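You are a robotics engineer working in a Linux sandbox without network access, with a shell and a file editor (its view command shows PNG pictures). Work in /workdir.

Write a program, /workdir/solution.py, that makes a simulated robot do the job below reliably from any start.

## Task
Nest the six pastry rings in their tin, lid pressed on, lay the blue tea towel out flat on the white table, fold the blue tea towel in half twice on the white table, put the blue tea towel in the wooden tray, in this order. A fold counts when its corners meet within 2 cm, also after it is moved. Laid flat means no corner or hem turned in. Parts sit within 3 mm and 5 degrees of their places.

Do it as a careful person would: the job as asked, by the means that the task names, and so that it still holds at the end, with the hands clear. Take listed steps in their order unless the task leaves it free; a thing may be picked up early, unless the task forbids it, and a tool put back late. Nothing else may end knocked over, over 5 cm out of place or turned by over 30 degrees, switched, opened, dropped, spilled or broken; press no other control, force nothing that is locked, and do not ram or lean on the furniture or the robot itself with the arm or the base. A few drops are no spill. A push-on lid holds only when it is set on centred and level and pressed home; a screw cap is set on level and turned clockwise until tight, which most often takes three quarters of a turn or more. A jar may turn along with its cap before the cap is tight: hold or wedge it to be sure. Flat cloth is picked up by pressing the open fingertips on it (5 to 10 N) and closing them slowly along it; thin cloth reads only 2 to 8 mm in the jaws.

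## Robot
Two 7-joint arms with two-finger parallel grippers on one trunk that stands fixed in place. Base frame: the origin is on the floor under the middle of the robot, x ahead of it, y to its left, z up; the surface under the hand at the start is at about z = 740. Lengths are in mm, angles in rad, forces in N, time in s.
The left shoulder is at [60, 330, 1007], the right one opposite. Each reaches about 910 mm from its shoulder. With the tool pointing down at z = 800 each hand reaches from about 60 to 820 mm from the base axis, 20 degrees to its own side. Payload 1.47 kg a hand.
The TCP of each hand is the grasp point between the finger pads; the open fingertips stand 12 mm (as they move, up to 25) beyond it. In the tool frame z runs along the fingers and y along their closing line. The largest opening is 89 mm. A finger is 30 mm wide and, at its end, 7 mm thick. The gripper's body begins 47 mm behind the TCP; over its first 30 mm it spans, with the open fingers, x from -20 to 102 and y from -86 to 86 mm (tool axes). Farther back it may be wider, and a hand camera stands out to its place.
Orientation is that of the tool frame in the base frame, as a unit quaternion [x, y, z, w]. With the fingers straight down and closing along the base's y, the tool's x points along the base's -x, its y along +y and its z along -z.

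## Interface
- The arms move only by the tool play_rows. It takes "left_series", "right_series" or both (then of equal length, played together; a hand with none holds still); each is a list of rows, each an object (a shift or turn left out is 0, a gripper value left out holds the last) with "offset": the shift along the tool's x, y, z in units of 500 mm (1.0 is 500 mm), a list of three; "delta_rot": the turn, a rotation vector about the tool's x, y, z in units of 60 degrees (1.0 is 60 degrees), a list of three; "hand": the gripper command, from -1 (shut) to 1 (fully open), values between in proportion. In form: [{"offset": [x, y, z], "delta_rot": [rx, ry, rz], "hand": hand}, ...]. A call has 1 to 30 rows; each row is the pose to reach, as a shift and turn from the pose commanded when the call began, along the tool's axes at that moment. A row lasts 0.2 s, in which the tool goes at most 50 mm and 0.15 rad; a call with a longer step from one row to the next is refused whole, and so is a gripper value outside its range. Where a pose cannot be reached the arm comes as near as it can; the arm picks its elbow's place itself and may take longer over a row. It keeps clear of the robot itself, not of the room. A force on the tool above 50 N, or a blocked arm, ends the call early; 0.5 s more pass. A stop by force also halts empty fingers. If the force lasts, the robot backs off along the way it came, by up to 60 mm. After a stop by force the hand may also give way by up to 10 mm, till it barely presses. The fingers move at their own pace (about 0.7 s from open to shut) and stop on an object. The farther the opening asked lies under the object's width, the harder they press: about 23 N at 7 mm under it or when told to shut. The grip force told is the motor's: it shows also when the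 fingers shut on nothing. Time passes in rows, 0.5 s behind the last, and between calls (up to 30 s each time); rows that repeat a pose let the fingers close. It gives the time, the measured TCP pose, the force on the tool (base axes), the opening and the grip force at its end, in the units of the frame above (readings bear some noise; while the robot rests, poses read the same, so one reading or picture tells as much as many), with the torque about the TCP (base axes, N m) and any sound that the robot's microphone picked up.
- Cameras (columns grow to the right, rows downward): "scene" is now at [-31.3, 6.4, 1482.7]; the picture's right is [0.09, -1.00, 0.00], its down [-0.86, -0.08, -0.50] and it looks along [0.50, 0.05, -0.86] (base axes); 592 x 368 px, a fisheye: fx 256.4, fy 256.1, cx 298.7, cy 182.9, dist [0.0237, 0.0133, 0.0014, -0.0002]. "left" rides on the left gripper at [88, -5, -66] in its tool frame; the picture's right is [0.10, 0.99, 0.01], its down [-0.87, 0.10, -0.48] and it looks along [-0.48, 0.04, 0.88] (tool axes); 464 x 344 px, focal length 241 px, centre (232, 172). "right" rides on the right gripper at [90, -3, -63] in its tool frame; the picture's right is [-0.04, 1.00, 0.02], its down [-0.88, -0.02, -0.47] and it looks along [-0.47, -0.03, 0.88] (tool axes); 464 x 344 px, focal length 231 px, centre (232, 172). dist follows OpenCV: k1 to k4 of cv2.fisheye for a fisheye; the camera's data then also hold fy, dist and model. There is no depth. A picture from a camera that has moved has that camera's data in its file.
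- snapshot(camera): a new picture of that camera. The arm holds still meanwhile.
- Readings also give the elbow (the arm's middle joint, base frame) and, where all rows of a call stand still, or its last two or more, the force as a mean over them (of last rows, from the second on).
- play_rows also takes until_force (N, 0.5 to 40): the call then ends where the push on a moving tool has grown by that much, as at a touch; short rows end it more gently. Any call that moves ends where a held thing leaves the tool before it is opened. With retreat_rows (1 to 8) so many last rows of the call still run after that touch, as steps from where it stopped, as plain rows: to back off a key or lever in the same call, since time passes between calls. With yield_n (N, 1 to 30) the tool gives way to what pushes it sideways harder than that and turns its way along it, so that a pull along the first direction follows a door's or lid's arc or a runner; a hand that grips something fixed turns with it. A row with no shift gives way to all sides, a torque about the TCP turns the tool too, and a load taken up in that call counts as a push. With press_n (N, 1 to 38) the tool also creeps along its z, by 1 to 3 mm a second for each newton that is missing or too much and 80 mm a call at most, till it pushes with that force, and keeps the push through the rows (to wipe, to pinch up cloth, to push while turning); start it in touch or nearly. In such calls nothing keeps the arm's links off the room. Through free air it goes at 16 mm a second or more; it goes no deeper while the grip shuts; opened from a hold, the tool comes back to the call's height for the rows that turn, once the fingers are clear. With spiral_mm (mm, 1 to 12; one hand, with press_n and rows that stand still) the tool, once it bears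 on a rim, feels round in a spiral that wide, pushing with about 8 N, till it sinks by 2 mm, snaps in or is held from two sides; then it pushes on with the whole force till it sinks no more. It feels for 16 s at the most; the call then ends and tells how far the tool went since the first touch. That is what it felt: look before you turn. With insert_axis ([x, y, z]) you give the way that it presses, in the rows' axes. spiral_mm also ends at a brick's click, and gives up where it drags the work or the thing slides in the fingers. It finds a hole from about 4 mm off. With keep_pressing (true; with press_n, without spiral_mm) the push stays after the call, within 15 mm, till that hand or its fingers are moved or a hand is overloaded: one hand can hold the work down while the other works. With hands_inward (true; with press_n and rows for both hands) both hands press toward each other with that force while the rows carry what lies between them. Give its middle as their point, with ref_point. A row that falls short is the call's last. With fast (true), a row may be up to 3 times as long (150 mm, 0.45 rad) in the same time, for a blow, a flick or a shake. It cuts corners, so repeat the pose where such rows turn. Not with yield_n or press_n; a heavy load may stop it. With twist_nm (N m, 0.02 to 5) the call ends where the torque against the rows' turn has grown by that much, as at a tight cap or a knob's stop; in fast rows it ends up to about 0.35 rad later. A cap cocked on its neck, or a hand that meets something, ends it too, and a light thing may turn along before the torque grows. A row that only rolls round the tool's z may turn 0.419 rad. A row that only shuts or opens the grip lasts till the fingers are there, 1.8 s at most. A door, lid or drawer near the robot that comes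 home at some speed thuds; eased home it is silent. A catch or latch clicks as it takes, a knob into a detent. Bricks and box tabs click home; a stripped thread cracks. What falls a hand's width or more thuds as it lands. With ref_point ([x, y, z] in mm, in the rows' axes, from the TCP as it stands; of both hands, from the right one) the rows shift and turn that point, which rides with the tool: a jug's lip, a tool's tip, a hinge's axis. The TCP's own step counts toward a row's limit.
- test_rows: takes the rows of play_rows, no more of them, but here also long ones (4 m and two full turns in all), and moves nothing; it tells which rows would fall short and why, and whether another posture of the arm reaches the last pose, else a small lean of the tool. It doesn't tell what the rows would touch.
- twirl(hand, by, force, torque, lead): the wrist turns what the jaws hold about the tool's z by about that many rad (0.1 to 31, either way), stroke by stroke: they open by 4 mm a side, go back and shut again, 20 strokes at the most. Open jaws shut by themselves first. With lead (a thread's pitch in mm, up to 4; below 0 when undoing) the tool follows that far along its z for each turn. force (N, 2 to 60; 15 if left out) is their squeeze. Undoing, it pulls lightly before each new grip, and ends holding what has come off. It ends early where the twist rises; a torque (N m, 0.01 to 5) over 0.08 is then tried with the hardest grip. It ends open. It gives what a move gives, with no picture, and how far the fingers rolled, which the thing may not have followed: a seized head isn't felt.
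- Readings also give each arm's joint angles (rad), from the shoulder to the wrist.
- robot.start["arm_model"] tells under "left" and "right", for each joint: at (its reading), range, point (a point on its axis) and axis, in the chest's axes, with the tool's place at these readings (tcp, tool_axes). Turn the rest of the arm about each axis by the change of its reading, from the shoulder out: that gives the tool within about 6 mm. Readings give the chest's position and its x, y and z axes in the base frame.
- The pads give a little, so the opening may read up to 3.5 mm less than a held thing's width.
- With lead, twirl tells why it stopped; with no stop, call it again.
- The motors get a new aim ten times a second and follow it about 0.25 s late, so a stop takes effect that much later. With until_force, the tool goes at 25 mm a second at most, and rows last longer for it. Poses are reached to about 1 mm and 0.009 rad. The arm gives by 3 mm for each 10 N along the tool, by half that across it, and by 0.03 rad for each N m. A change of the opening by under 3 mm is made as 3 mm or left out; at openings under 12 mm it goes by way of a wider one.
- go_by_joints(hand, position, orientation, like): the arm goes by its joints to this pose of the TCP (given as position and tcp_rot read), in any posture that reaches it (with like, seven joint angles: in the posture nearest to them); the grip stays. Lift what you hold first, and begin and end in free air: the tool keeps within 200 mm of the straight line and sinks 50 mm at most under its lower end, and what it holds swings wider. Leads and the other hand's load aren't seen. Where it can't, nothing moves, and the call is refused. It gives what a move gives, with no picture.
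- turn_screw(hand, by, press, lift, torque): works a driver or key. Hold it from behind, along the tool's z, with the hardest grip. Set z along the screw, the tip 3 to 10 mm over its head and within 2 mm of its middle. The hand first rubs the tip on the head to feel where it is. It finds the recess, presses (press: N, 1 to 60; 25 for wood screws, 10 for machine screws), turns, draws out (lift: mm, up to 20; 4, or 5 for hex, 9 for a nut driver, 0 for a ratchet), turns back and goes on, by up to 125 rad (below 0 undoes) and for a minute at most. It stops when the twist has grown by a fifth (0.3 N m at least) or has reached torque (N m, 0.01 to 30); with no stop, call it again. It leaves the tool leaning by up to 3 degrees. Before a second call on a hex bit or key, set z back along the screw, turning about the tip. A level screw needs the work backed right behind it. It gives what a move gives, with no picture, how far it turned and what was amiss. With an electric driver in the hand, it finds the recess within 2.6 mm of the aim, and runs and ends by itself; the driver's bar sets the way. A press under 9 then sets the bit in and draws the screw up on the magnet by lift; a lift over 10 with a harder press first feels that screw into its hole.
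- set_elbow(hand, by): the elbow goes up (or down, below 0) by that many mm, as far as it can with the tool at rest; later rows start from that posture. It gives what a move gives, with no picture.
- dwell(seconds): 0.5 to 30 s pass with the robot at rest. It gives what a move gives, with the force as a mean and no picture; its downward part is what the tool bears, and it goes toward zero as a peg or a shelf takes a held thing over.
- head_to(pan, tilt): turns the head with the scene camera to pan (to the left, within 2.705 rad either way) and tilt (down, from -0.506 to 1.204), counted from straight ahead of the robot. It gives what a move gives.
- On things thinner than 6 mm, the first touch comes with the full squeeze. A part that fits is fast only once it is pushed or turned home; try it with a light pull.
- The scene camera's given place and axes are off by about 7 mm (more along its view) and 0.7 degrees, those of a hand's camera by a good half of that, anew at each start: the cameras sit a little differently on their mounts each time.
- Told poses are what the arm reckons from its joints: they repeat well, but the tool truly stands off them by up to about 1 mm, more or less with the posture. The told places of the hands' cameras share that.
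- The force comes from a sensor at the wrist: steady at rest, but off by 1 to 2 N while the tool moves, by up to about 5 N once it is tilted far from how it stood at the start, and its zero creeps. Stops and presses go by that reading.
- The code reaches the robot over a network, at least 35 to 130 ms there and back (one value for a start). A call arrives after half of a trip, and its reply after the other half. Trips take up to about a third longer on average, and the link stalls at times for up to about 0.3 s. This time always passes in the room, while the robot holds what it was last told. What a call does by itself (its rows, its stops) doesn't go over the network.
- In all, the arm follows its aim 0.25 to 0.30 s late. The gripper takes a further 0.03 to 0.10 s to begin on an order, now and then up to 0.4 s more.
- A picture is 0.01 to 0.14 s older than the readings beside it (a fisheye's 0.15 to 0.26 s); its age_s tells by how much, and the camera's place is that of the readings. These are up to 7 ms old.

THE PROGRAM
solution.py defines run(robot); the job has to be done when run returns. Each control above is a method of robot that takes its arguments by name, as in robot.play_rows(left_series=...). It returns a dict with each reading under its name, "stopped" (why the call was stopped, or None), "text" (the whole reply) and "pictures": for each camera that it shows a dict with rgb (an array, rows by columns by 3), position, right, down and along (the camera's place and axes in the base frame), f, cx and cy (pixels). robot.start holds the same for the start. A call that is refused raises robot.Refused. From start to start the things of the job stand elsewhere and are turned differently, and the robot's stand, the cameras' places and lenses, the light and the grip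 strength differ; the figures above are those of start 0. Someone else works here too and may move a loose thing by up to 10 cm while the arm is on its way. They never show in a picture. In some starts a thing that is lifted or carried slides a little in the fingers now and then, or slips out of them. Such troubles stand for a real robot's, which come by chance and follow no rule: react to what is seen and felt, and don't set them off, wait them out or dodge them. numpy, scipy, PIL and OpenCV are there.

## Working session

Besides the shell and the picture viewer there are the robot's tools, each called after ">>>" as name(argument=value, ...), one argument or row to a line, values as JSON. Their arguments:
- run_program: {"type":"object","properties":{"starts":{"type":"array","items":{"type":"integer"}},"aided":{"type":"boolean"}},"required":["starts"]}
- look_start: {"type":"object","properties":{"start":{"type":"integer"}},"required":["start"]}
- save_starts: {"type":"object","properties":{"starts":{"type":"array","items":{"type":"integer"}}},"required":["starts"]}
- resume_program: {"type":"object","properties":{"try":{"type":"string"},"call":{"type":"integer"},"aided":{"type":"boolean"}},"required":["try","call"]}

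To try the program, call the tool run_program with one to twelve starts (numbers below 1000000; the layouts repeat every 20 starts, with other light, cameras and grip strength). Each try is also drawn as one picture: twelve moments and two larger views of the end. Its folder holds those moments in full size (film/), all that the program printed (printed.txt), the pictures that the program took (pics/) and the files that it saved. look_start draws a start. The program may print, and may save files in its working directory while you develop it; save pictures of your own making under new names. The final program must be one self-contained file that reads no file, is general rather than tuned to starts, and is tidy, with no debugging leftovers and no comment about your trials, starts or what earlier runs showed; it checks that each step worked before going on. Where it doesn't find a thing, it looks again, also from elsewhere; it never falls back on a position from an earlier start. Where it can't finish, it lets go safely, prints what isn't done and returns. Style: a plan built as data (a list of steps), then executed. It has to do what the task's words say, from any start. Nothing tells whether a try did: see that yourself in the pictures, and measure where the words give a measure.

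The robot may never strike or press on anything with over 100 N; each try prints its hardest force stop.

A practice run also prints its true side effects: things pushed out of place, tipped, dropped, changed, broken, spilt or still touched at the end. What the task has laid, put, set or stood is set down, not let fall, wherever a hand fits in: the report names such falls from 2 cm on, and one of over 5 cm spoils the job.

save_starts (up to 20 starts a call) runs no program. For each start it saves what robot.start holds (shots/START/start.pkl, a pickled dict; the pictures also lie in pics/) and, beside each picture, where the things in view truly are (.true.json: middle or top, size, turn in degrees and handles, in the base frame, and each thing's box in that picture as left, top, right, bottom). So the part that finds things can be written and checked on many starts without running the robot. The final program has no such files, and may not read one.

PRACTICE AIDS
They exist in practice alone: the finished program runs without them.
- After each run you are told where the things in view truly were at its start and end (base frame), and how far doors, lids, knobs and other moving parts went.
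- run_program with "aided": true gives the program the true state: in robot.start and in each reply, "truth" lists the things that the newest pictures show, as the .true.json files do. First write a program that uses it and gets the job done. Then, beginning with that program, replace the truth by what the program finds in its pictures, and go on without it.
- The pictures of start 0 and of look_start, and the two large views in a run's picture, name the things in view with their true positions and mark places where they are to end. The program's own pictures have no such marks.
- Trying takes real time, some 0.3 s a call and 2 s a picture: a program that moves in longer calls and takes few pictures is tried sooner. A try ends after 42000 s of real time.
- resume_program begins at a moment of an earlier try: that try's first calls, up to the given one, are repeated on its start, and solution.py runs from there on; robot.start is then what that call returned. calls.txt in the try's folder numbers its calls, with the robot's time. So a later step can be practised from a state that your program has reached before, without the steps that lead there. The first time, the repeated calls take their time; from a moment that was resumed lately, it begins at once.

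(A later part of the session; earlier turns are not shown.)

```bash
cd /workdir && cat src/34_cloth.py src/35_arms.py src/40_rig.py src/50_bench.py
```

```text
# ---------------------------------------------------------------- the towel in pictures


@dataclass
class Tip:
    """A place where the towel's outline comes to a point."""
    place: np.ndarray
    inward: np.ndarray
    angle: float

    @property
    def square(self):
        return abs(self.angle - np.pi / 2) < 0.4


@dataclass
class Sheet:
    """A four-sided outline: its corners, counter-clockwise from the near right one, how blunt they are, and its worst flaw."""
    corners: np.ndarray
    blunt: np.ndarray
    flaw: float

    @property
    def sides(self):
        return np.linalg.norm(self.corners - np.roll(self.corners, -1, axis=0), axis=1)

    @property
    def frame(self):
        return Frame(self.corners.mean(axis=0), bearing([-1, 1, 1, -1] @ self.corners))

    def tip(self, index):
        corner = self.corners[index]
        return Tip(corner, unit(unit(self.corners[index - 1] - corner) + unit(self.corners[index - 3] - corner)), np.pi / 2)

    def measures(self, length, width, slack):
        """Whether it is a clean rectangle of this length ahead and this width across."""
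        return self.flaw < slack + 5 and np.abs(self.sides - [length, width] * 2).max() < slack


def grown(mask, by, grid):
    return ndimage.distance_transform_edt(~mask) * grid.cell <= by


def dye_map(views, points):
    """How blue these points look in the nearest pictures, and which of them any picture shows."""
    dye, seen = 0.0, 0.0
    for view in views:
        red, blue = view.tints()
        values, in_view = view.sample(points, (blue - red) * (blue > -0.12) * (view.rgb[..., 0] < 240))
        weight = in_view / np.linalg.norm(points - view.position, axis=-1) ** 8
        dye, seen = dye + values * weight, seen + weight
    return dye / (seen + 1e-60), seen > 0


def blue_squares(dye, grid):
    """The largest group of the towel's squares."""
    squares = dye > max(0.3, 0.55 * np.percentile(dye, 99.8))
    squares = ndimage.binary_opening(squares, iterations=int(np.ceil(1.4 / grid.cell)))
    return squares & largest_patch(grown(squares, 15, grid))


def towel_mask(views, grid, z, table):
    """The cells of the table that the towel covers: its blue squares and the pale stripes beside them."""
    dye, seen = dye_map(views, at(grid.xy, z))
    seen &= table.local(grid.xy)[..., 0] > 0
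    squares = blue_squares(dye * seen, grid)
    if squares.sum() * grid.cell ** 2 < 600:
        raise Stuck("the towel is not in sight")
    near = grown(squares, 16, grid) & seen
    around = grown(near, 25, grid) & ~near & seen
    total, weight = (cv2.GaussianBlur(around * layer, (0, 0), 12 / grid.cell) for layer in (dye.clip(-0.04, 0.16), 1.0))
    mask = near & (dye > 0.075 + total / (weight + 1e-4))
    return largest_patch(ndimage.binary_fill_holes(~grown(~grown(mask, 14, grid), 14, grid)))


def hanging_dye(view, top, sideways, grid):
    """How blue an upright plane looks; the grid runs sideways and down from a point."""
    return dye_map([view], top + grid.xy @ [at(sideways, 0), (0, 0, -1)])[0]


def outline(mask, grid):
    """Points along a patch's border, 2 mm apart."""
    contours, _ = cv2.findContours(mask.astype(np.uint8), cv2.RETR_EXTERNAL, cv2.CHAIN_APPROX_NONE)
    points = ndimage.gaussian_filter1d(grid.place(max(contours, key=len)[:, 0, ::-1]), 1.5, axis=0, mode="wrap")
    points = np.vstack([points, points[:1]])
    run = np.r_[0, np.cumsum(np.linalg.norm(np.diff(points, axis=0), axis=1))]
    return np.stack([np.interp(np.arange(0, run[-1], 2.0), run, axis) for axis in points.T], axis=-1)


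def tip_at(border, index):
    """The tip at a point of the border; where straight edges meet there, it is their crossing."""
    sides = [border[(index + way * np.arange(8, 36)) % len(border)] for way in (1, -1)]
    middles = [side.mean(axis=0) for side in sides]
    ways = [unit(np.linspace(-1, 1, len(side)) @ side) for side in sides]
    angle = float(np.arccos(np.clip(ways[0] @ ways[1], -1, 1)))
    runs = np.linalg.lstsq(np.transpose([ways[0], -ways[1]]), middles[1] - middles[0], rcond=None)[0]
    crossing = middles[0] + runs[0] * ways[0]
    if abs(angle - np.pi / 2) < 0.35 and distance(crossing, border[index]) < 13:
        return Tip(crossing, unit(ways[0] + ways[1]), angle)
    return Tip(border[index], unit(np.mean(middles, axis=0) - border[index]), angle)


def find_tips(border):
    """The border's outward points."""
    chord = np.roll(border, -15, axis=0) - np.roll(border, 15, axis=0)
    out = border - np.roll(border, 15, axis=0)
    sense = np.sign(cv2.contourArea(border.astype(np.float32), oriented=True))
    bulge = sense * (out[:, 0] * chord[:, 1] - out[:, 1] * chord[:, 0]) / (np.linalg.norm(chord, axis=1) + 1e-9)
    peaks = (bulge > 10) & (bulge == ndimage.maximum_filter1d(bulge, 25, mode="wrap"))
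    return [tip_at(border, index) for index in np.flatnonzero(peaks)]


def farthest_tip(border, direction):
    return tip_at(border, int(np.argmax(border @ direction)))


def corner_likeness(views, tip, z):
    """How well the outline and the squares at a tip match those of an open corner, up to 1."""
    grid = Grid.around(tip.place, 90, 1.5)
    dye, _ = dye_map(views, at(grid.xy, z))
    patch = Grid((-18, -18), (54, 54), 3.0).xy.reshape(-1, 2)
    patch = patch[patch.sum(axis=1) < 75]
    bands = [np.where((patch * TOWEL_ROWS / TOWEL_LENGTH + start) % 1 < STRIPE, 0.3, 1.0) * (patch > 0) for start in (0, STRIPE)]
    models = [first[:, 0] * second[:, 1] for first in bands for second in bands]
    places = Grid.around(tip.place, 12, 3.0).xy.reshape(-1, 1, 2)
    seen = np.vstack([grid.sample(dye, Frame(places, bearing(tip.inward) - np.pi / 4 + swing).place(patch))
                      for swing in np.linspace(-0.5, 0.5, 9)])
    return float(np.nan_to_num(1 - cdist(models, seen, "correlation")).max())


def edge_middles(views, corners, z):
    """The middles of the flat towel's left and right edges, counted off on its rows of squares."""
    starts, ways = corners[[3, 0]], corners[[2, 1]] - corners[[3, 0]]
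    run = (np.arange(20 * TOWEL_ROWS) + 0.5) / (20 * TOWEL_ROWS)
    dye, _ = dye_map(views, at(np.linspace(*(starts[:, None] + run[:, None] * ways[:, None]), 64), z))
    first_square = (1 - STRIPE) / 2 * np.sign(dye[:, 1:5].mean() - dye[:, -5:-1].mean())
    wave = np.exp(2j * np.pi * (TOWEL_ROWS * run - first_square)) * (np.abs(run - 0.5) < 2 / TOWEL_ROWS)
    ahead = np.angle([strip.mean(axis=0) @ wave for strip in (dye[2:10], dye[-10:-2])]) / (2 * np.pi * TOWEL_ROWS)
    return starts + (0.5 + ahead[:, None]) * ways


def fit_sheet(border, yaw):
    """The four straight sides that fit a border, as seen looking along this yaw."""
    turned = yaw + wrap(np.radians(cv2.minAreaRect(border.astype(np.float32))[2]) - yaw, np.pi / 2)
    normals, offsets = [], []
    for outward in turned + np.pi / 2 * np.arange(-2, 2):
        side = Frame(np.zeros(2), outward)
        out, along = side.local(border).T
        fitted = chosen = (out > out.max() - 45) & (np.abs(along - along.mean()) < 0.44 * np.ptp(along))
        if chosen.sum() < 10:
            raise Stuck("the towel does not have four sides")
        for _ in range(4):
            slope, offset = np.polyfit(along[fitted], out[fitted], 1)
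            off = np.abs(out - slope * along - offset)
            fitted = chosen & (off <= np.percentile(off[chosen], 75))
        normals.append(side.place((1.0, -slope)))
        offsets.append(offset)
    corners = np.array([np.linalg.solve([normals[i], normals[i - 3]], [offsets[i], offsets[i - 3]]) for i in range(4)])
    off = np.abs(border @ np.transpose(normals) - offsets).min(axis=1)
    blunt = np.linalg.norm(border - corners[:, None], axis=-1).min(axis=1)
    return Sheet(corners, blunt, float(max(off.max(), blunt.max())))


# ---------------------------------------------------------------- what the arms can do


def wrist_from(hand, tool):
    """Where the tool's wrist is, from this hand's shoulder."""
    return tool[:3] - WRIST_LENGTH * tool_axes(tool)[:, 2] - at(SHOULDER[hand], SHOULDER_Z)


def arm_slack(hand, tool, bend=1):
    """How much farther the arm could stretch, with its wrist bent down (1) or turned over (-1)."""
    wrist = wrist_from(hand, tool)
    crank = unit(np.cross(tool_axes(tool)[:, 2], [-wrist[1], wrist[0], 0]))
    return ARM_LENGTH - float(np.linalg.norm(wrist - bend * WRIST_CRANK * crank))


def shoulder_room(tool):
    return min(np.linalg.norm(wrist_from(hand, tool)) for hand in HANDS) - LEAST_REACH


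def tips_at(xy, z, yaw, lean=(0.0, 0.0), opening=0.0):
    """The pose that puts the middle between the fingertips at a place."""
    tool = pose(xy, z, yaw, lean)
    tool[:3] -= fingertip(opening) * tool_axes(tool)[:, 2]
    return tool


def reaching(hand, xy, z, yaw, lean=(0.0, 0.0), bend=1):
    """Like tips_at, with the fingers leaning outward, or back from the shoulders, as far as it takes to get there."""
    cramped = shoulder_room(tips_at(xy, z, yaw, lean)) < 0
    way = heading(np.pi) if cramped else unit(np.subtract(xy[:2], SHOULDER[hand]))
    tools = [tips_at(xy, z, yaw, lean + extra * way) for extra in np.arange(0, 1.3, 0.025)]
    return max(tools, key=lambda tool: min(shoulder_room(tool) if cramped else arm_slack(hand, tool, bend), 0.0))


def within_wrist(hand, xy, yaw):
    """The nearest yaw that the wrist can take at this place."""
    middle = bearing(np.subtract(xy[:2], SHOULDER[hand])) + SIDE[hand] * np.pi
    return float(np.clip(yaw, middle - WRIST_RANGE, middle + WRIST_RANGE))


def yaw_choices(hand, xy, yaw, period=np.pi):
    """The yaws that are the same to the jaws and that the wrist can take."""
    yaws = yaw + period * np.arange(-round(12 / period), round(12 / period) + 1)
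    return [choice for choice in yaws if within_wrist(hand, xy, choice) == choice]


# ---------------------------------------------------------------- the robot


class Rig:
    """The robot, moved by tool poses in the base frame."""

    def __init__(self, robot):
        self.robot = robot
        self.now = robot.start
        self.mount = {}
        self.white = {}
        self.aim = {}
        for hand in HANDS:
            outward = bearing(self.position(hand)[:2] - SHOULDER[hand])
            wrist = self.now[f"{hand}_joint angles"][-1] + np.pi
            self.aim[hand] = self.measured(hand, outward + SIDE[hand] * wrist)

    def position(self, hand):
        return np.array(self.now[f"{hand}_position"], float)

    def axes(self, hand):
        return Rotation.from_quat(self.now[f"{hand}_tcp_rot"]).as_matrix()

    def opening(self, hand):
        return float(self.now[f"{hand}_gripper_width"])

    def force(self, hand):
        return np.array(self.now[f"{hand}_contact_force"], float)

    def measured(self, hand, near_yaw=None):
        near_yaw = self.aim[hand][3] if near_yaw is None else near_yaw
        axes = self.axes(hand)
        lean = unit(axes[:2, 2]) * np.arccos(np.clip(-axes[2, 2], -1, 1))
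        yaw = bearing(turn([-lean[1], lean[0], 0]) @ -axes[:, 0])
        position = self.position(hand)
        return pose(position, position[2], near_yaw + wrap(yaw - near_yaw), lean)

    def call(self, control, **arguments):
        try:
            reply = getattr(self.robot, control)(**arguments)
        except self.robot.Refused as refusal:
            raise Stuck(f"the robot refused: {refusal}") from refusal
        if "left_position" in reply:
            self.now = reply
        return reply

    def look(self, camera):
        picture = self.call("snapshot", camera=camera)["pictures"][camera]
        view = View(picture, self.mount.get(camera))
        view.white = self.white.get(camera)
        if camera in self.mount:
            view.hide_gripper(self.position(camera), self.axes(camera), self.opening(camera), 1.5)
        return view

    def rows(self, hand, path, opening):
        """Rows for these poses; the opening is one for all of them, or a run that ends with the last."""
        origin, axes = self.aim[hand][:3], tool_axes(self.aim[hand])
        rows = [{"offset": ((tool[:3] - origin) @ axes / 500).tolist(),
                 "delta_rot": (turn_vector(axes.T @ tool_axes(tool)) * 3 / np.pi).tolist()}
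                for tool in path]
        if opening is not None:
            for row, width in zip(rows, np.pad(np.atleast_1d(opening), (len(rows), 0), "edge")[-len(rows):]):
                row["hand"] = float(np.clip(2 * width / OPEN - 1, -1, 1))
        return rows

    def paths(self, goals, step, hold=0):
        """Rows' poses through each hand's waypoints, at most `step` apart and in time with each other."""
        corners = np.array([np.vstack([self.aim[hand], goals[hand]]) for hand in goals])
        legs = []
        for start, end in zip(np.moveaxis(corners, 1, 0), np.moveaxis(corners, 1, 0)[1:]):
            way = np.linalg.norm((end - start).reshape(-1, 2, 3), axis=-1) / [step, 0.12]
            legs.extend(np.linspace(start, end, max(int(np.ceil(way.max() - 1e-6)), 1) + 1)[1:])
        return dict(zip(goals, np.moveaxis(np.array(legs + legs[-1:] * hold), 1, 0)))

    def move(self, goals, step=45.0, hold=0, opening=None, **options):
        """Take the hands through their waypoints; True unless they were stopped or fell well short."""
        paths, relaxed = self.paths(goals, step, hold), False
        for _ in range(12):
            series = {f"{hand}_series": self.rows(hand, path, opening)[:30] for hand, path in paths.items()}
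            reply = self.call("play_rows", **series, **options)
            early = reply["stopped"] or "out of reach" in reply["text"]
            misses = np.max([self.off(hand, path[:30]) for hand, path in paths.items()], axis=0)
            last = misses.argmin() if early else len(misses) - 1
            for hand, path in paths.items():
                self.aim[hand] = path[last].copy()
                self.follow(hand, 0.0 if early else 2.5)
            short = early and misses[last] > 12
            if reply["stopped"] or (short and relaxed):
                break
            if short:
                self.relax(HANDS, 0.0)
                relaxed = True
            rest = {hand: path[last if short else last + 1:] for hand, path in paths.items()}
            if not any(map(len, rest.values())):
                return True
            paths = self.paths(rest, step)
        return False

    def off(self, hand, tools):
        """How far the hand is from each of these poses; a turn counts as the way of a point 100 mm out."""
        gaps = tools - self.measured(hand)
        return np.linalg.norm(np.hstack([gaps[:, :3], 100 * wrap(gaps[:, 3:])]), axis=1)

    def follow(self, hand, slack):
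        """Rows count from the commanded pose: where the tool is not there, count from the tool."""
        measured = self.measured(hand)
        for part, limit in ((slice(0, 3), slack), (slice(3, 6), 0.02)):
            if distance(measured[part], self.aim[hand][part]) > limit:
                self.aim[hand][part] = measured[part]

    def relax(self, hands, drift=60.0):
        """Unwind arms that are free to swing, and raise elbows that have drifted aside."""
        for hand in hands:
            joints, tool = self.now[f"{hand}_joint angles"], self.measured(hand)
            free = self.opening(hand) > OPEN / 2 and tool[2] > ROUGH_TABLE_Z + 100
            if free and (abs(joints[2]) > 0.45 or abs(joints[4]) > 1.0):
                outward = SIDE[hand] * bearing(wrist_from(hand, tool))
                easy = [-outward, -0.4, 0.0, joints[3], 0.0, 1.3, float(SIDE[hand] * tool[3] - outward - np.pi)]
                with suppress(Stuck):
                    self.call("go_by_joints", hand=hand, position=self.now[f"{hand}_position"],
                              orientation=self.now[f"{hand}_tcp_rot"], like=easy)
                    self.follow(hand, 0.0)
        self.raise_elbows(hands, drift)

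    def raise_elbows(self, hands, drift=60.0):
        """Elbows that have sunk to a side get in the way of the trunk and of the other arm."""
        for hand in hands:
            aside = heading(bearing(wrist_from(hand, self.aim[hand])) + np.pi / 2)
            if abs((self.now[f"{hand}_elbow"][:2] - SHOULDER[hand]) @ aside) > drift:
                with suppress(Stuck):
                    self.call("set_elbow", hand=hand, by=200)

    def go(self, hand, *waypoints, **options):
        return self.move({hand: waypoints}, **options)

    def shift(self, hands, xy=(0.0, 0.0), z=0.0, **options):
        return self.move({hand: shifted(self.aim[hand], xy, z) for hand in hands}, **options)

    def grip(self, hands, opening):
        self.shift(hands, opening=opening)


# ---------------------------------------------------------------- getting to know the table

SWEEPS = ((90, 240), (170, 350), (20, 290))  # depths behind the front edge at which the hands look
CLEAR = 115.0  # a TCP this far over the table passes over everything on it
TRUNK_ROOM = 205.0  # a TCP this far ahead passes the trunk


class Bench:
    """The table and where things stand on it."""

    def __init__(self, robot):
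        self.rig = Rig(robot)
        self.z = ROUGH_TABLE_Z
        self.grid = Grid((150, -750), (1050, 750), 5.0)
        self.cloth = np.zeros(self.grid.shape, bool)
        self.table = self.tray = self.tin = None
        self.parts = []

    def travel(self, goals, **options):
        """Go to these poses over the things on the table."""
        ways = {}
        for hand, goal in goals.items():
            ways[hand] = np.array([self.rig.aim[hand], goal, goal])
            ways[hand][:2, [0, 2]] = np.maximum(ways[hand][:2, [0, 2]], (TRUNK_ROOM, self.z + CLEAR))
        if not self.rig.move(ways, **options):
            raise Stuck("an arm did not get to its place")

    def park(self, *hands):
        goals = {hand: pose((250, 480 * SIDE[hand]), 1080, SIDE[hand] * np.pi / 2) for hand in hands}
        if any(distance(self.rig.aim[hand][:3], goals[hand][:3]) > 20 for hand in hands):
            self.travel(goals, opening=OPEN)
            self.rig.relax(hands)

    def sweep(self, depths):
        """Pictures from both hands as they pass along the table."""
        views = {hand: [] for hand in HANDS}
        for depth, way in zip(depths, (1, -1)):
            for middle in (155, 5, -145)[::way]:
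                self.rig.move({hand: reaching(hand, self.table.place((depth, middle + 175 * SIDE[hand])),
                                              self.z + 175, SIDE[hand] * np.pi / 2) for hand in HANDS}, hold=1)
                for hand in HANDS:
                    views[hand].append(self.rig.look(hand))
        return views

    def calibrate(self):
        """Find how the hand cameras sit, from their own fingers against the table."""
        fits = {hand: [] for hand in HANDS}
        for depth, middle in ((90, 155), (90, 5), (180, 80), (240, -60)):
            self.travel({hand: pose(self.table.place((depth, middle + 175 * SIDE[hand])), self.z + 200,
                                    SIDE[hand] * np.pi / 2) for hand in HANDS}, opening=OPEN)
            for hand in HANDS:
                view = self.rig.look(hand)
                fits[hand].append(fit_mount(view, self.rig.position(hand), self.rig.axes(hand), self.rig.opening(hand)))
                self.rig.mount[hand] = max(fits[hand], key=lambda fit: fit[1])[0]
            if all(max(share for _, share in fits[hand]) > 0.9 for hand in HANDS):
                break

    def note(self, views):
        """Take stock of the parts and of the cloths in a sweep's pictures."""
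        parts, votes = [], np.zeros(self.grid.shape)
        for view in views["left"] + views["right"]:
            below = view.position[:2] + 110 * unit(view.axes[2, :2])
            parts += spot_parts(view, Grid.around(below, 230, 1.0), self.z)
            red, blue = view.tints()
            dyed, seen = view.sample(at(self.grid.xy, self.z + 20), np.maximum(blue, 0) - red)
            votes += np.where(dyed > 0.22, 1.0, -1.0) * seen
        self.parts = [part for part in distinct(parts) if self.table.local(part.centre)[0] > -20]
        self.cloth = ndimage.binary_opening(ndimage.binary_closing(votes > 0, iterations=3), iterations=2)
        self.cloth &= self.table.local(self.grid.xy)[..., 0] > 30

    def off_tray(self, xy):
        return (np.abs(self.tray.local(xy)) - np.divide(TRAY_SIZE, 2)).max(axis=-1)

    def lane_sides(self):
        """Where the free lane between the tin and the tray ends, on the left and on the right."""
        return (self.table.local(self.tin.centre)[1] - LID_RADIUS,
                self.table.local(self.tray.place(rectangle(TRAY_SIZE)))[:, 1].max())

    def room(self, xy, without=None):
        """How far places lie from the cloths, the tray and the parts."""
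        xy = np.asarray(xy)
        gaps = [self.grid.sample(ndimage.distance_transform_edt(~self.cloth) * self.grid.cell, xy), self.off_tray(xy)]
        gaps += [np.linalg.norm(xy - part.centre, axis=-1) - part.radius for part in self.parts if part is not without]
        return np.min(gaps, axis=0)

    def bare_spot(self, near):
        """A free place on the table that both hands reach."""
        xy = self.grid.xy.reshape(-1, 2)
        stretch = np.max([np.linalg.norm(xy - SHOULDER[hand], axis=1) for hand in HANDS], axis=0)
        room = np.minimum(self.room(xy), self.table.local(xy)[:, 0] - 10)
        effort = 0.05 * np.linalg.norm(xy - near, axis=1) + np.maximum(stretch - EASY_REACH + 20, 0)
        return xy[np.argmax(np.minimum(room, 70) - effort)]

    def touch_table(self):
        rig, spot = self.rig, self.bare_spot(self.table.place((150, 0)))
        self.park("right")
        self.travel({"left": tips_at(spot, self.z + 30, np.pi / 2)}, opening=0)
        for rise, step in ((0, 2.5), (4, 1.0)):
            rig.shift(["left"], z=rise)
            if rig.go("left", tips_at(spot, self.z - 25, np.pi / 2), step=step, until_force=3):
                raise Stuck("the table was not felt")
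        felt = rig.position("left")[2] - fingertip(0)
        if abs(felt - self.z) > 18:
            raise Stuck("something lay where the table was to be felt")
        self.z = felt

    def find_tray(self):
        """Find the tray, roughly from the head and then closely from the right hand; gives the close picture."""
        guesses = [Frame(self.table.place((depth, side)), self.table.yaw + yaw) for depth in range(140, 540, 20)
                   for side in range(-800, 200, 20) for yaw in np.arange(-0.3, 1.9, 0.15)]
        self.park(*HANDS)
        return self.look_at_tray(find_tray(self.rig.look("scene"), self.z, guesses)[0])

    def look_at_tray(self, expected):
        stand = expected.place((0, 70))
        yaw = within_wrist("right", stand, expected.yaw - np.pi / 2)
        self.travel({"right": reaching("right", stand, self.z + 230, yaw)}, hold=1, opening=OPEN)
        view = self.rig.look("right")
        guesses = [Frame(origin, expected.yaw) for origin in Grid.around(expected.origin, 25, 25).xy.reshape(-1, 2)]
        tray, score = find_tray(view, self.z, guesses)
        if score < 0.4:
            raise Stuck("the tray was not found")
        self.tray = tray
        return view

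    def explore(self):
        self.rig.call("head_to", pan=0.0, tilt=0.9)
        self.park(*HANDS)
        self.table = find_front_edge([self.rig.look("scene")], self.z)
        self.find_tray()
        self.calibrate()
        views = self.sweep(SWEEPS[0])
        self.rig.white = {hand: np.median([table_white(view) for view in views[hand]], axis=0) for hand in HANDS}
        self.note(views)
        self.touch_table()
        self.table = find_front_edge(views["left"] + views["right"], self.z)
        self.note(views)
```

```bash
cd /workdir && ls -t dev/*.py | head -20 && cat dev/mk.sh dev/y_base.py dev/lim.py dev/y6.py dev/y7.py dev/y8.py dev/z_base.py && for f in $(ls -t dev/z[0-9]*.py | head -2); do echo "== $f"; cat $f; done
```

```text
dev/z3.py
dev/t78.py
dev/z2.py
dev/z1.py
dev/z_base.py
dev/t77.py
dev/y7.py
dev/y8.py
dev/states114.py
dev/t76.py
dev/x_base.py
dev/t75.py
dev/t74.py
dev/t73.py
dev/t72.py
dev/t71.py
dev/t70.py
dev/ua.py
dev/mont.py
dev/solution_114.py
#!/bin/bash
# usage: mk.sh experiment.py  -> solution.py = src + helpers + experiment
cd /workdir; cat src/*.py dev/x_base.py "$@" > solution.py; python3 -m py_compile solution.py
import inspect as _insp, traceback
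def _fmt(x):
    if isinstance(x,Part): return 'Part(%s r%.0f %.2f)'%(r1(x.centre),x.radius,x.score)
    if isinstance(x,Tip): return 'Tip(%s to%.0f a%.2f)'%(r1(x.place),np.degrees(bearing(x.inward)),x.angle)
    if isinstance(x,Sheet): return 'Sheet(%s blunt%s sides%s flaw%.1f)'%(x.corners.astype(int).tolist(),x.blunt.round().astype(int).tolist(),np.linalg.norm(x.corners-np.roll(x.corners,-1,0),axis=1).astype(int).tolist(),x.flaw)
    if isinstance(x,Frame): return 'Frame(%s %.1f)'%(r1(x.origin),np.degrees(x.yaw))
    if isinstance(x,np.ndarray): return str(r1(x)) if x.size<13 else 'array%s'%(x.shape,)
    if isinstance(x,(float,np.floating)): return '%.2f'%x
    if isinstance(x,(tuple,list)): return '('+', '.join(map(_fmt,x[:12]))+')'
    if isinstance(x,dict): return '{'+', '.join(k+':'+_fmt(v) for k,v in x.items())+'}'
    if isinstance(x,(View,Grid)) or hasattr(x,'rig'): return '.'
    return str(x)[:300]
def traced(f,name,after=None):
    def w(*a,**k):
        old=STATE['tag']; STATE['tag']=name
        try: r=f(*a,**k)
        finally: STATE['tag']=old
        log('<',name,_fmt(a),'->',_fmt(r),after(*a) if after else ''); return r
    return w
def trace(cls,*names,after=None):
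    for n in names:
        if cls is None: globals()[n]=traced(globals()[n],n,after)
        else: setattr(cls,n,traced(getattr(cls,n),n,after))
def tintruth(*a):
    if 'ring tin' not in TRUTH: return ''
    c=np.array(TRUTH['ring tin']['centre'])
    return 'TRUE tin %s '%c[:2]+' '.join('%s%s/%s'%(k[:7],(np.array(t['centre'])-c).astype(int),t.get('tilt')) for k,t in TRUTH.items() if ('pastry' in k or 'lid' in k) and distance(t['centre'][:2],c[:2])<45)
trace(Bench,'touch_table','find_tray','note','calibrate',after=lambda b,*a:_fmt((b.z,b.table,b.tray,b.parts)))
trace(None,'find_toppled'); trace(TinWork,'inspect','pick','stand_up','land','set_down','centre_ring','lower_into_tin')
trace(TinWork,'measure_nested','fetch',after=lambda t,*a:_fmt((t.tin,t.hollow))+tintruth())
trace(None,'trace_nested')
def _tw(*a):
    t=TRUTH.get('blue tea towel'); return 'TOWEL %s open %s'%(np.array(t['own_corners']).astype(int).tolist(),t['lies_open']) if t else ''
trace(TowelWork,*[n for n in vars(TowelWork) if n.startswith(('take_','open_','lay_','fold','put_','check','hang','square','sheet','slide','lying','untw','draw_'))],after=_tw)
trace(None,'fit_sheet',after=_tw)
trace(Hands,'stretch','gather','scoop','clasp','press','slide',after=lambda h,*a:_fmt([h.rig.opening(k) for k in HANDS]))
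def save_state(b):
    log('STATE',STATE['calls'],repr(dict(z=float(b.z),table=(b.table.origin.tolist(),float(b.table.yaw)),tray=(b.tray.origin.tolist(),float(b.tray.yaw)),tin=b.tin.centre.tolist(),mount={h:m.tolist() for h,m in b.rig.mount.items()},white={h:m.tolist() for h,m in b.rig.white.items()})))
def load_state(b,s):
    b.z=s['z']; b.table=Frame(np.array(s['table'][0]),s['table'][1]); b.tray=Frame(np.array(s['tray'][0]),s['tray'][1]); b.tin=Part(np.array(s['tin']),TIN_RADIUS,1); b.rig.mount={h:np.array(m) for h,m in s['mount'].items()}; b.rig.white={h:np.array(m) for h,m in s['white'].items()}
LIMIT_MIN=80
# full plan with logging and a wall-clock limit
T0=time.time(); LIMIT=LIMIT_MIN*60
_succ=succeeds; _mk=make_plan; B=[]
class TimeUp(Exception): pass
def make_plan(b): B.append(b); return _mk(b)
def succeeds(step,action):
    b=B[0]
    if action is step.work:
        if time.time()-T0>LIMIT and 'flat' in step.name: raise TimeUp
        if 'flat' in step.name and len(B)==1: B.append(0); save_state(b)
        log('STEP',step.name,'call',STATE['calls'],'min %.0f'%((time.time()-T0)/60))
    try:
        if action: action()
    except Stuck as e:
        log('STUCK',e); print(step.name+':',str(e)[-70:]); return False
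    return True
def _after(name,cams):
    f=getattr(TowelWork,name)
    def w(self,*a):
        r=f(self,*a)
        for c in cams: snap(self.rig,c,'after_'+name)
        towel(name); return r
    setattr(TowelWork,name,w)
_after('lay_flat',HANDS)
_run=run
def run(robot):
    try: _run(robot)
    except TimeUp: print('time up')
# resume the plan at step FROM with the state that fits this start's camera
_mk7=make_plan
def make_plan(b):
    f=b.rig.look('left').picture['f']; key=min(STATES,key=lambda k:abs(STATES[k]['f']-f)); load_state(b,STATES[key]); print('state',key); save_state(b)
    plan=_mk7(b); names=[s.name for s in plan]
    return plan[names.index(FROM):names.index(TO)+1]
FROM='fold the towel in half'; TO='fold the towel in half again'
_carry=Hands.carry
def carry(self,goals,*a,**k):
    _carry(self,goals,*a,**k)
    if STATE['tag'] in('clasp','fold_again') and 'right' in goals:
        tag=STATE['tag']; snap(self.rig,'right','x'+tag); STATE['tag']=tag
Hands.carry=carry
def setup(robot):
    b=Bench(robot); f=b.rig.look('left').picture['f']; key=min(STATES,key=lambda k:abs(STATES[k]['f']-f)); load_state(b,STATES[key]); save_state(b)
    return b,TowelWork(b)
def tell(t,tag):
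    for h in HANDS: snap(t.rig,h,tag.replace(' ','_'))
    c=np.array(TRUTH['blue tea towel']['own_corners']); c=np.c_[t.lane.local(c),c[:,2]-t.bench.z]
    if np.sort(cdist(c,c).ravel())[4]>250:
        k=np.argsort(c[:,0]); near=k[:2][np.argsort(c[k[:2],1])]; far=k[2:][np.argsort(c[k[2:],1])]; STATE['order']=[near[0],far[0],far[1],near[1]]
    print(tag,*['(%d,%d|%d)'%tuple(np.round(v)) for v in c[STATE.get('order',[0,1,2,3])]])
== dev/z3.py
def arch(self,tips,inset,opening,shut):
    rig=self.rig
    def pads(width,height=0.0,back=0.0):
        return {hand: shifted(self.resting(hand, tip.place + (inset+opening/2+back) * tip.inward, self.across(hand, tip, 1), opening), z=height) for hand, tip in tips.items()}
    self.carry(together(pads(opening,55,20), pads(opening,8,20), pads(opening,5),pads(opening)), step=20, opening=opening)
    openings=np.r_[[opening]*4,np.linspace(opening,shut,5)[1:],shut,shut]
    rig.move(together(*[pads(w) for w in openings]),opening=openings,press_n=7)
    tell(T,'  closed')
    rig.grip(tips,opening)
    self.carry(pads(opening,45)); self.carry(pads(opening,45),opening=OPEN,hold=5)
def run(robot):
    global T
    b,t=setup(robot); h=t.hands; T=t
    sh,_=t.sheet(0,20); tell(t,'start'); tips={'left':sh.tip(2),'right':sh.tip(0)}
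    print(t.lane.local(sh.corners).round())
    for inset,opening,shut in ((7,32,14),(7,32,0)):
        arch(h,tips,inset,opening,shut); tell(t,'arch %d %d %d'%(inset,opening,shut))
        h.press(tips); t.rig.grip(HANDS,OPEN); tell(t,'pressed')
== dev/z2.py
def show(t,tag,idx=(2,3)):
    c=np.array(TRUTH['blue tea towel']['own_corners']); c=np.c_[t.lane.local(c),c[:,2]-t.bench.z][STATE['order']]
    return '%s %s d%d'%(tag,' '.join('(%d,%d|%d)'%tuple(np.round(c[i])) for i in idx),distance(c[idx[0]],c[idx[1]]))
def tryclasp(t,corner,variants):
    self=t.hands; hand='right'; side=1; table=self.bench.table
    inward, yaw = -side * table.axes[1], table.yaw + SIDE[hand] * np.pi
    for tilt,gap,path in variants:
        place=table.place((-FINGER_WIDTH / 2 - gap, table.local(corner)[1]))
        def jaws(ahead, height, out=0):
            middle = place + (ahead + np.cos(tilt) * OPEN / 2) * inward - out*table.axes[0]
            return tips_at(middle, self.bench.z + height + np.sin(tilt) * OPEN / 2, yaw, tilt * inward, OPEN)
        print('tilt',tilt,'slack',round(min(arm_slack(hand,jaws(*p)) for p in path)))
        self.carry({hand: [jaws(-25, 30), jaws(-15, 8)]}, step=20, opening=OPEN); print(show(t,'  before'))
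        done=[]
        for p in [(-15,path[0][1])]+path:
            ok=self.rig.go(hand,jaws(*p),step=6,until_force=6); done.append(p)
            if len(done)>1 or not ok: print(show(t,'  %s'%(p,)),'' if ok else 'STOP %s'%self.rig.force(hand))
            if not ok: break
        self.rig.go(hand,*[jaws(*p) for p in [(20,-5),(-18,-12)]] if ok else [jaws(*p) for p in done[::-1][1:]+[(-15,8)]],step=10)
def run(robot):
    b,t=setup(robot); h=t.hands
    t.sheet(0,20); tell(t,'start'); t.fold(); corners=t.slide_to_edge(1); crease,loose=corners[2:]
    swings = np.linspace(-np.pi / 2, 0, 6)
    h.carry(together(*[t.abreast(130, 150, 290, (2.5, 1), swing=swing) for swing in swings[[2, 0]]]), step=45)
    h.carry({"left": h.spot("left", crease, 100), "right": h.spot("right", loose, 100)})
    print('call',STATE['calls'],loose.tolist(),STATE['order'])
    end=[(24,-12),(29,-2),(36,6)]
    tryclasp(t,loose,[(0.75,5,[(33,-53),(24,-25)]+end),(0.75,5,[(18,-35)]+end+[(45,8),(25,8),(36,6)]),(0.75,5,[(18,-45),(18,-25,12),(24,-12,6)]+end[1:]),(0.95,5,[(30,-45),(22,-22)]+end),(0.75,5,[(25,-45),(10,-15),(10,0),(22,4),(36,6)])])
```

```bash
cd /workdir && cat dev/cl.py dev/t77.py dev/t78.py; head -c 1500 dev/states114.py; ls runs | tail -40; nproc; free -g
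```

```text
import re,ast,os
exec(open('/workdir/dev/common.py').read())
def rundir(k): return 'runs/%s_start%s'%tuple(k.split('_')) if not k.startswith('runs') else k
def state(d):
    S=[l for l in open(d+'/log.txt') if l.startswith('STATE')]
    s=ast.literal_eval(S[0].split(' ',2)[2]); tab=Frame(np.array(s['table'][0]),s['table'][1])
    left=tab.local(np.array(s['tin']))[1]-LID_RADIUS; right=tab.local(Frame(np.array(s['tray'][0]),s['tray'][1]).place(rectangle(TRAY_SIZE)))[:,1].max()
    return s,tab,Frame(tab.place((0,max((left+right)/2,left-220))),tab.yaw)
def clog(d):
    """rows: call, tag, corners (NR FR FL NL) in lane coords, top, hands"""
    s,tab,lane=state(d); R=[]; order=[0,1,2,3]
    for l in open(d+'/corners.txt'):
        n,tag,c,top,h=ast.literal_eval(l); c=np.array(c); c=np.c_[lane.local(c),c[:,2]-s['z']]; h=np.array(h); h=np.c_[lane.local(h),h[:,2]-s['z'],h[:,3]]
        if np.sort(cdist(c,c).ravel())[4]>290 and c[:,2].max()<40:
            k=np.argsort(c[:,0]); near=k[:2][np.argsort(c[k[:2],1])]; far=k[2:][np.argsort(c[k[2:],1])]; order=[near[0],far[0],far[1],near[1]]
        R.append((n,tag,c[order],top-s['z'],h))
    return R
f=lambda v:'(%d,%d|%d)'%tuple(np.round(v[:3]))
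if __name__=='__main__' and len(sys.argv)>1 and sys.argv[0].endswith('cl.py'):
    for a in sys.argv[1:]:
        k,n0,n1=a.split(':'); print(k); last=None
        for n,tag,c,top,h in clog(rundir(k)):
            if int(n0)<=n<=int(n1) and (last is None or np.abs(c-last).max()>1.6):
                print(n,tag[:7],*map(f,c),'g%d'%cdist(c,c).max() if cdist(c,c).max()<99 else ''); last=c
import glob,sys
exec(open('/workdir/dev/cl.py').read())
for d in sorted(glob.glob('runs/*_start*')):
    if int(d[5:8])<int(sys.argv[1]) or not os.path.exists(d+'/corners.txt'): continue
    try: R=clog(d)
    except Exception as e: continue
    idx=[i for i,r in enumerate(R) if r[1]=='clasp' and R[i-1][1]=='fold_again']
    if not idx: continue
    i=idx[-1]; flat=[r for r in R[:i] if r[1]=='sheet' and np.sort(cdist(r[2],r[2]).ravel())[4]>290]
    after=next((r for r in R[i:] if r[1]=='sheet'),None); c=R[i][2]
    if not flat or after is None: continue
    a=after[2]; e=R[-1][2]; rel=lambda a:' '.join(f(a[k]-np.r_[a[1,:2],0]) for k in (0,3,2))
    print(d[5:8],d[14:].ljust(3),'z',flat[-1][2][:,2].round().astype(int),'over',f(c[2]),f(c[3]),'| f2 g%2d'%cdist(a,a).max(),rel(a),'| end g%2d'%cdist(e,e).max(),rel(e))
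import glob,sys
exec(open('/workdir/dev/cl.py').read())
out=[]
for d in sorted(glob.glob('runs/*_start*')):
    if int(d[5:8])<int(sys.argv[1]) or not os.path.exists(d+'/corners.txt'): continue
    try: s,tab,lane=state(d)
    except Exception as e: continue
    R=[]
    for l in open(d+'/corners.txt'):
        n,tag,c,top,h=ast.literal_eval(l); c=np.array(c); h=np.array(h); R.append((n,tag,np.c_[lane.local(c),c[:,2]-s['z']],np.c_[lane.local(h),h[:,2]-s['z']-24.3,h[:,3]]))
    fl=[i for i,r in enumerate(R) if r[1]=='gather' and R[i-1][1]=='sheet']
    if not fl: continue
    i=fl[0]-1; sc=[j for j in range(i) if R[j][1]=='scoop']; tc=[j for j in range(i) if R[j][1]=='take_corners']
    if not sc or not tc: continue
    j=sc[-1]; k=tc[-1]; i0=next(q for q in range(j,i+1) if R[q][1]=='sheet')
    for hi,nm in enumerate(('FL','FR')):
        ci=np.argmin(np.linalg.norm(R[j][2]-R[j][3][hi,:3],axis=1))
        out.append((R[i][2][ci,2],'%s %s before z%2d held %s w%.1f laid z%2d flat z%2d'%(d[5:8]+'_'+d[14:],nm,R[k][2][ci,2],f(R[j][2][ci]-R[j][3][hi,:3]).ljust(12),R[j][3][hi,3],R[i0][2][ci,2],R[i][2][ci,2])))
out.sort(key=lambda o:-o[0]); print(len(out))
L=[o[1] for o in out[:30]]+[o[1] for o in out[30::3]]
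for a,b in zip(L[:30],L[30:]+['']*30): print(a,'  |  ',b)
STATES={203: {'z': 744.0, 'table': ([296.0, 0.0], 0.08290313946973066), 'tray': ([575.0, -458.0], 0.06981317007977318), 'tin': [529.0, 166.0], 'mount': {'left': [1.8634735780486027, -1.2948947329929694, 4.413042272317435, -0.002079444101536088, 0.005331475279758844, 0.0010626688049755575], 'right': [-1.2838604283450423, 6.913032555324848, 7.187358257238235, -0.007152615032554302, 0.00545385904360658, -0.0014443782415209526]}, 'white': {'left': [207.0, 176.0, 148.5], 'right': [164.0, 154.0, 147.5]}, 'f': 247.6}, 206: {'z': 736.0, 'table': ([320.0, 0.0], 0.05672320068981571), 'tray': ([564.0, -463.0], 0.12217304763960307), 'tin': [577.0, 148.0], 'mount': {'left': [-1.3520366305594027, -3.4086915408063896, 1.9077670554186663, -0.0010525646097584204, -0.00287313251437859, -0.004323077667730316], 'right': [-0.6551851636128203, -0.593099793268062, 7.404594490674483, 0.0055507857378429525, -0.0013747301480224892, 0.0017002527077002209]}, 'white': {'left': [167.0, 141.0, 111.0], 'right': [162.5, 145.5, 116.5]}, 'f': 225.2}, 204: {'z': 740.0, 'table': ([342.0, 0.0], -0.004363323129985824), 'tray': ([621.0, -318.0], 0.12217304763960307), 'tin': [593.0, 266.0], 'mount': {'left': [-3.3491866589244035, 0.3043791608564831, 0.6044719244483038, -0.0005700907150215686, 0.004338649269639545, -0.001054967729052863], 'right': [-0.11172631220534164, -0.547832496703771, 5.419178791539553, -0.00812483720416408, 3.381299683965119e-05, 0.0003961821190038308]}, 'white': {'left': [147.0, 117.5, 110.0],110_start143
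110_start144
110_start145
110_start146
110_start147
110_start149
110_start151
110_start154
110_start155
110_start161
111_start150
111_start153
111_start158
111_start159
111_start160
111_start164
111_start167
111_start169
111_start171
111_start174
111_start175
111_start181
112_start174
113_start174
114_start200
114_start201
114_start202
114_start203
114_start204
114_start205
114_start206
114_start207
114_start208
114_start209
114_start210
114_start211
116_start203
117_start203
118_start203
119_start203
2
               total        used        free      shared  buff/cache   available
Mem:               3           0           3           0           0           3
Swap:              0           0           0
```

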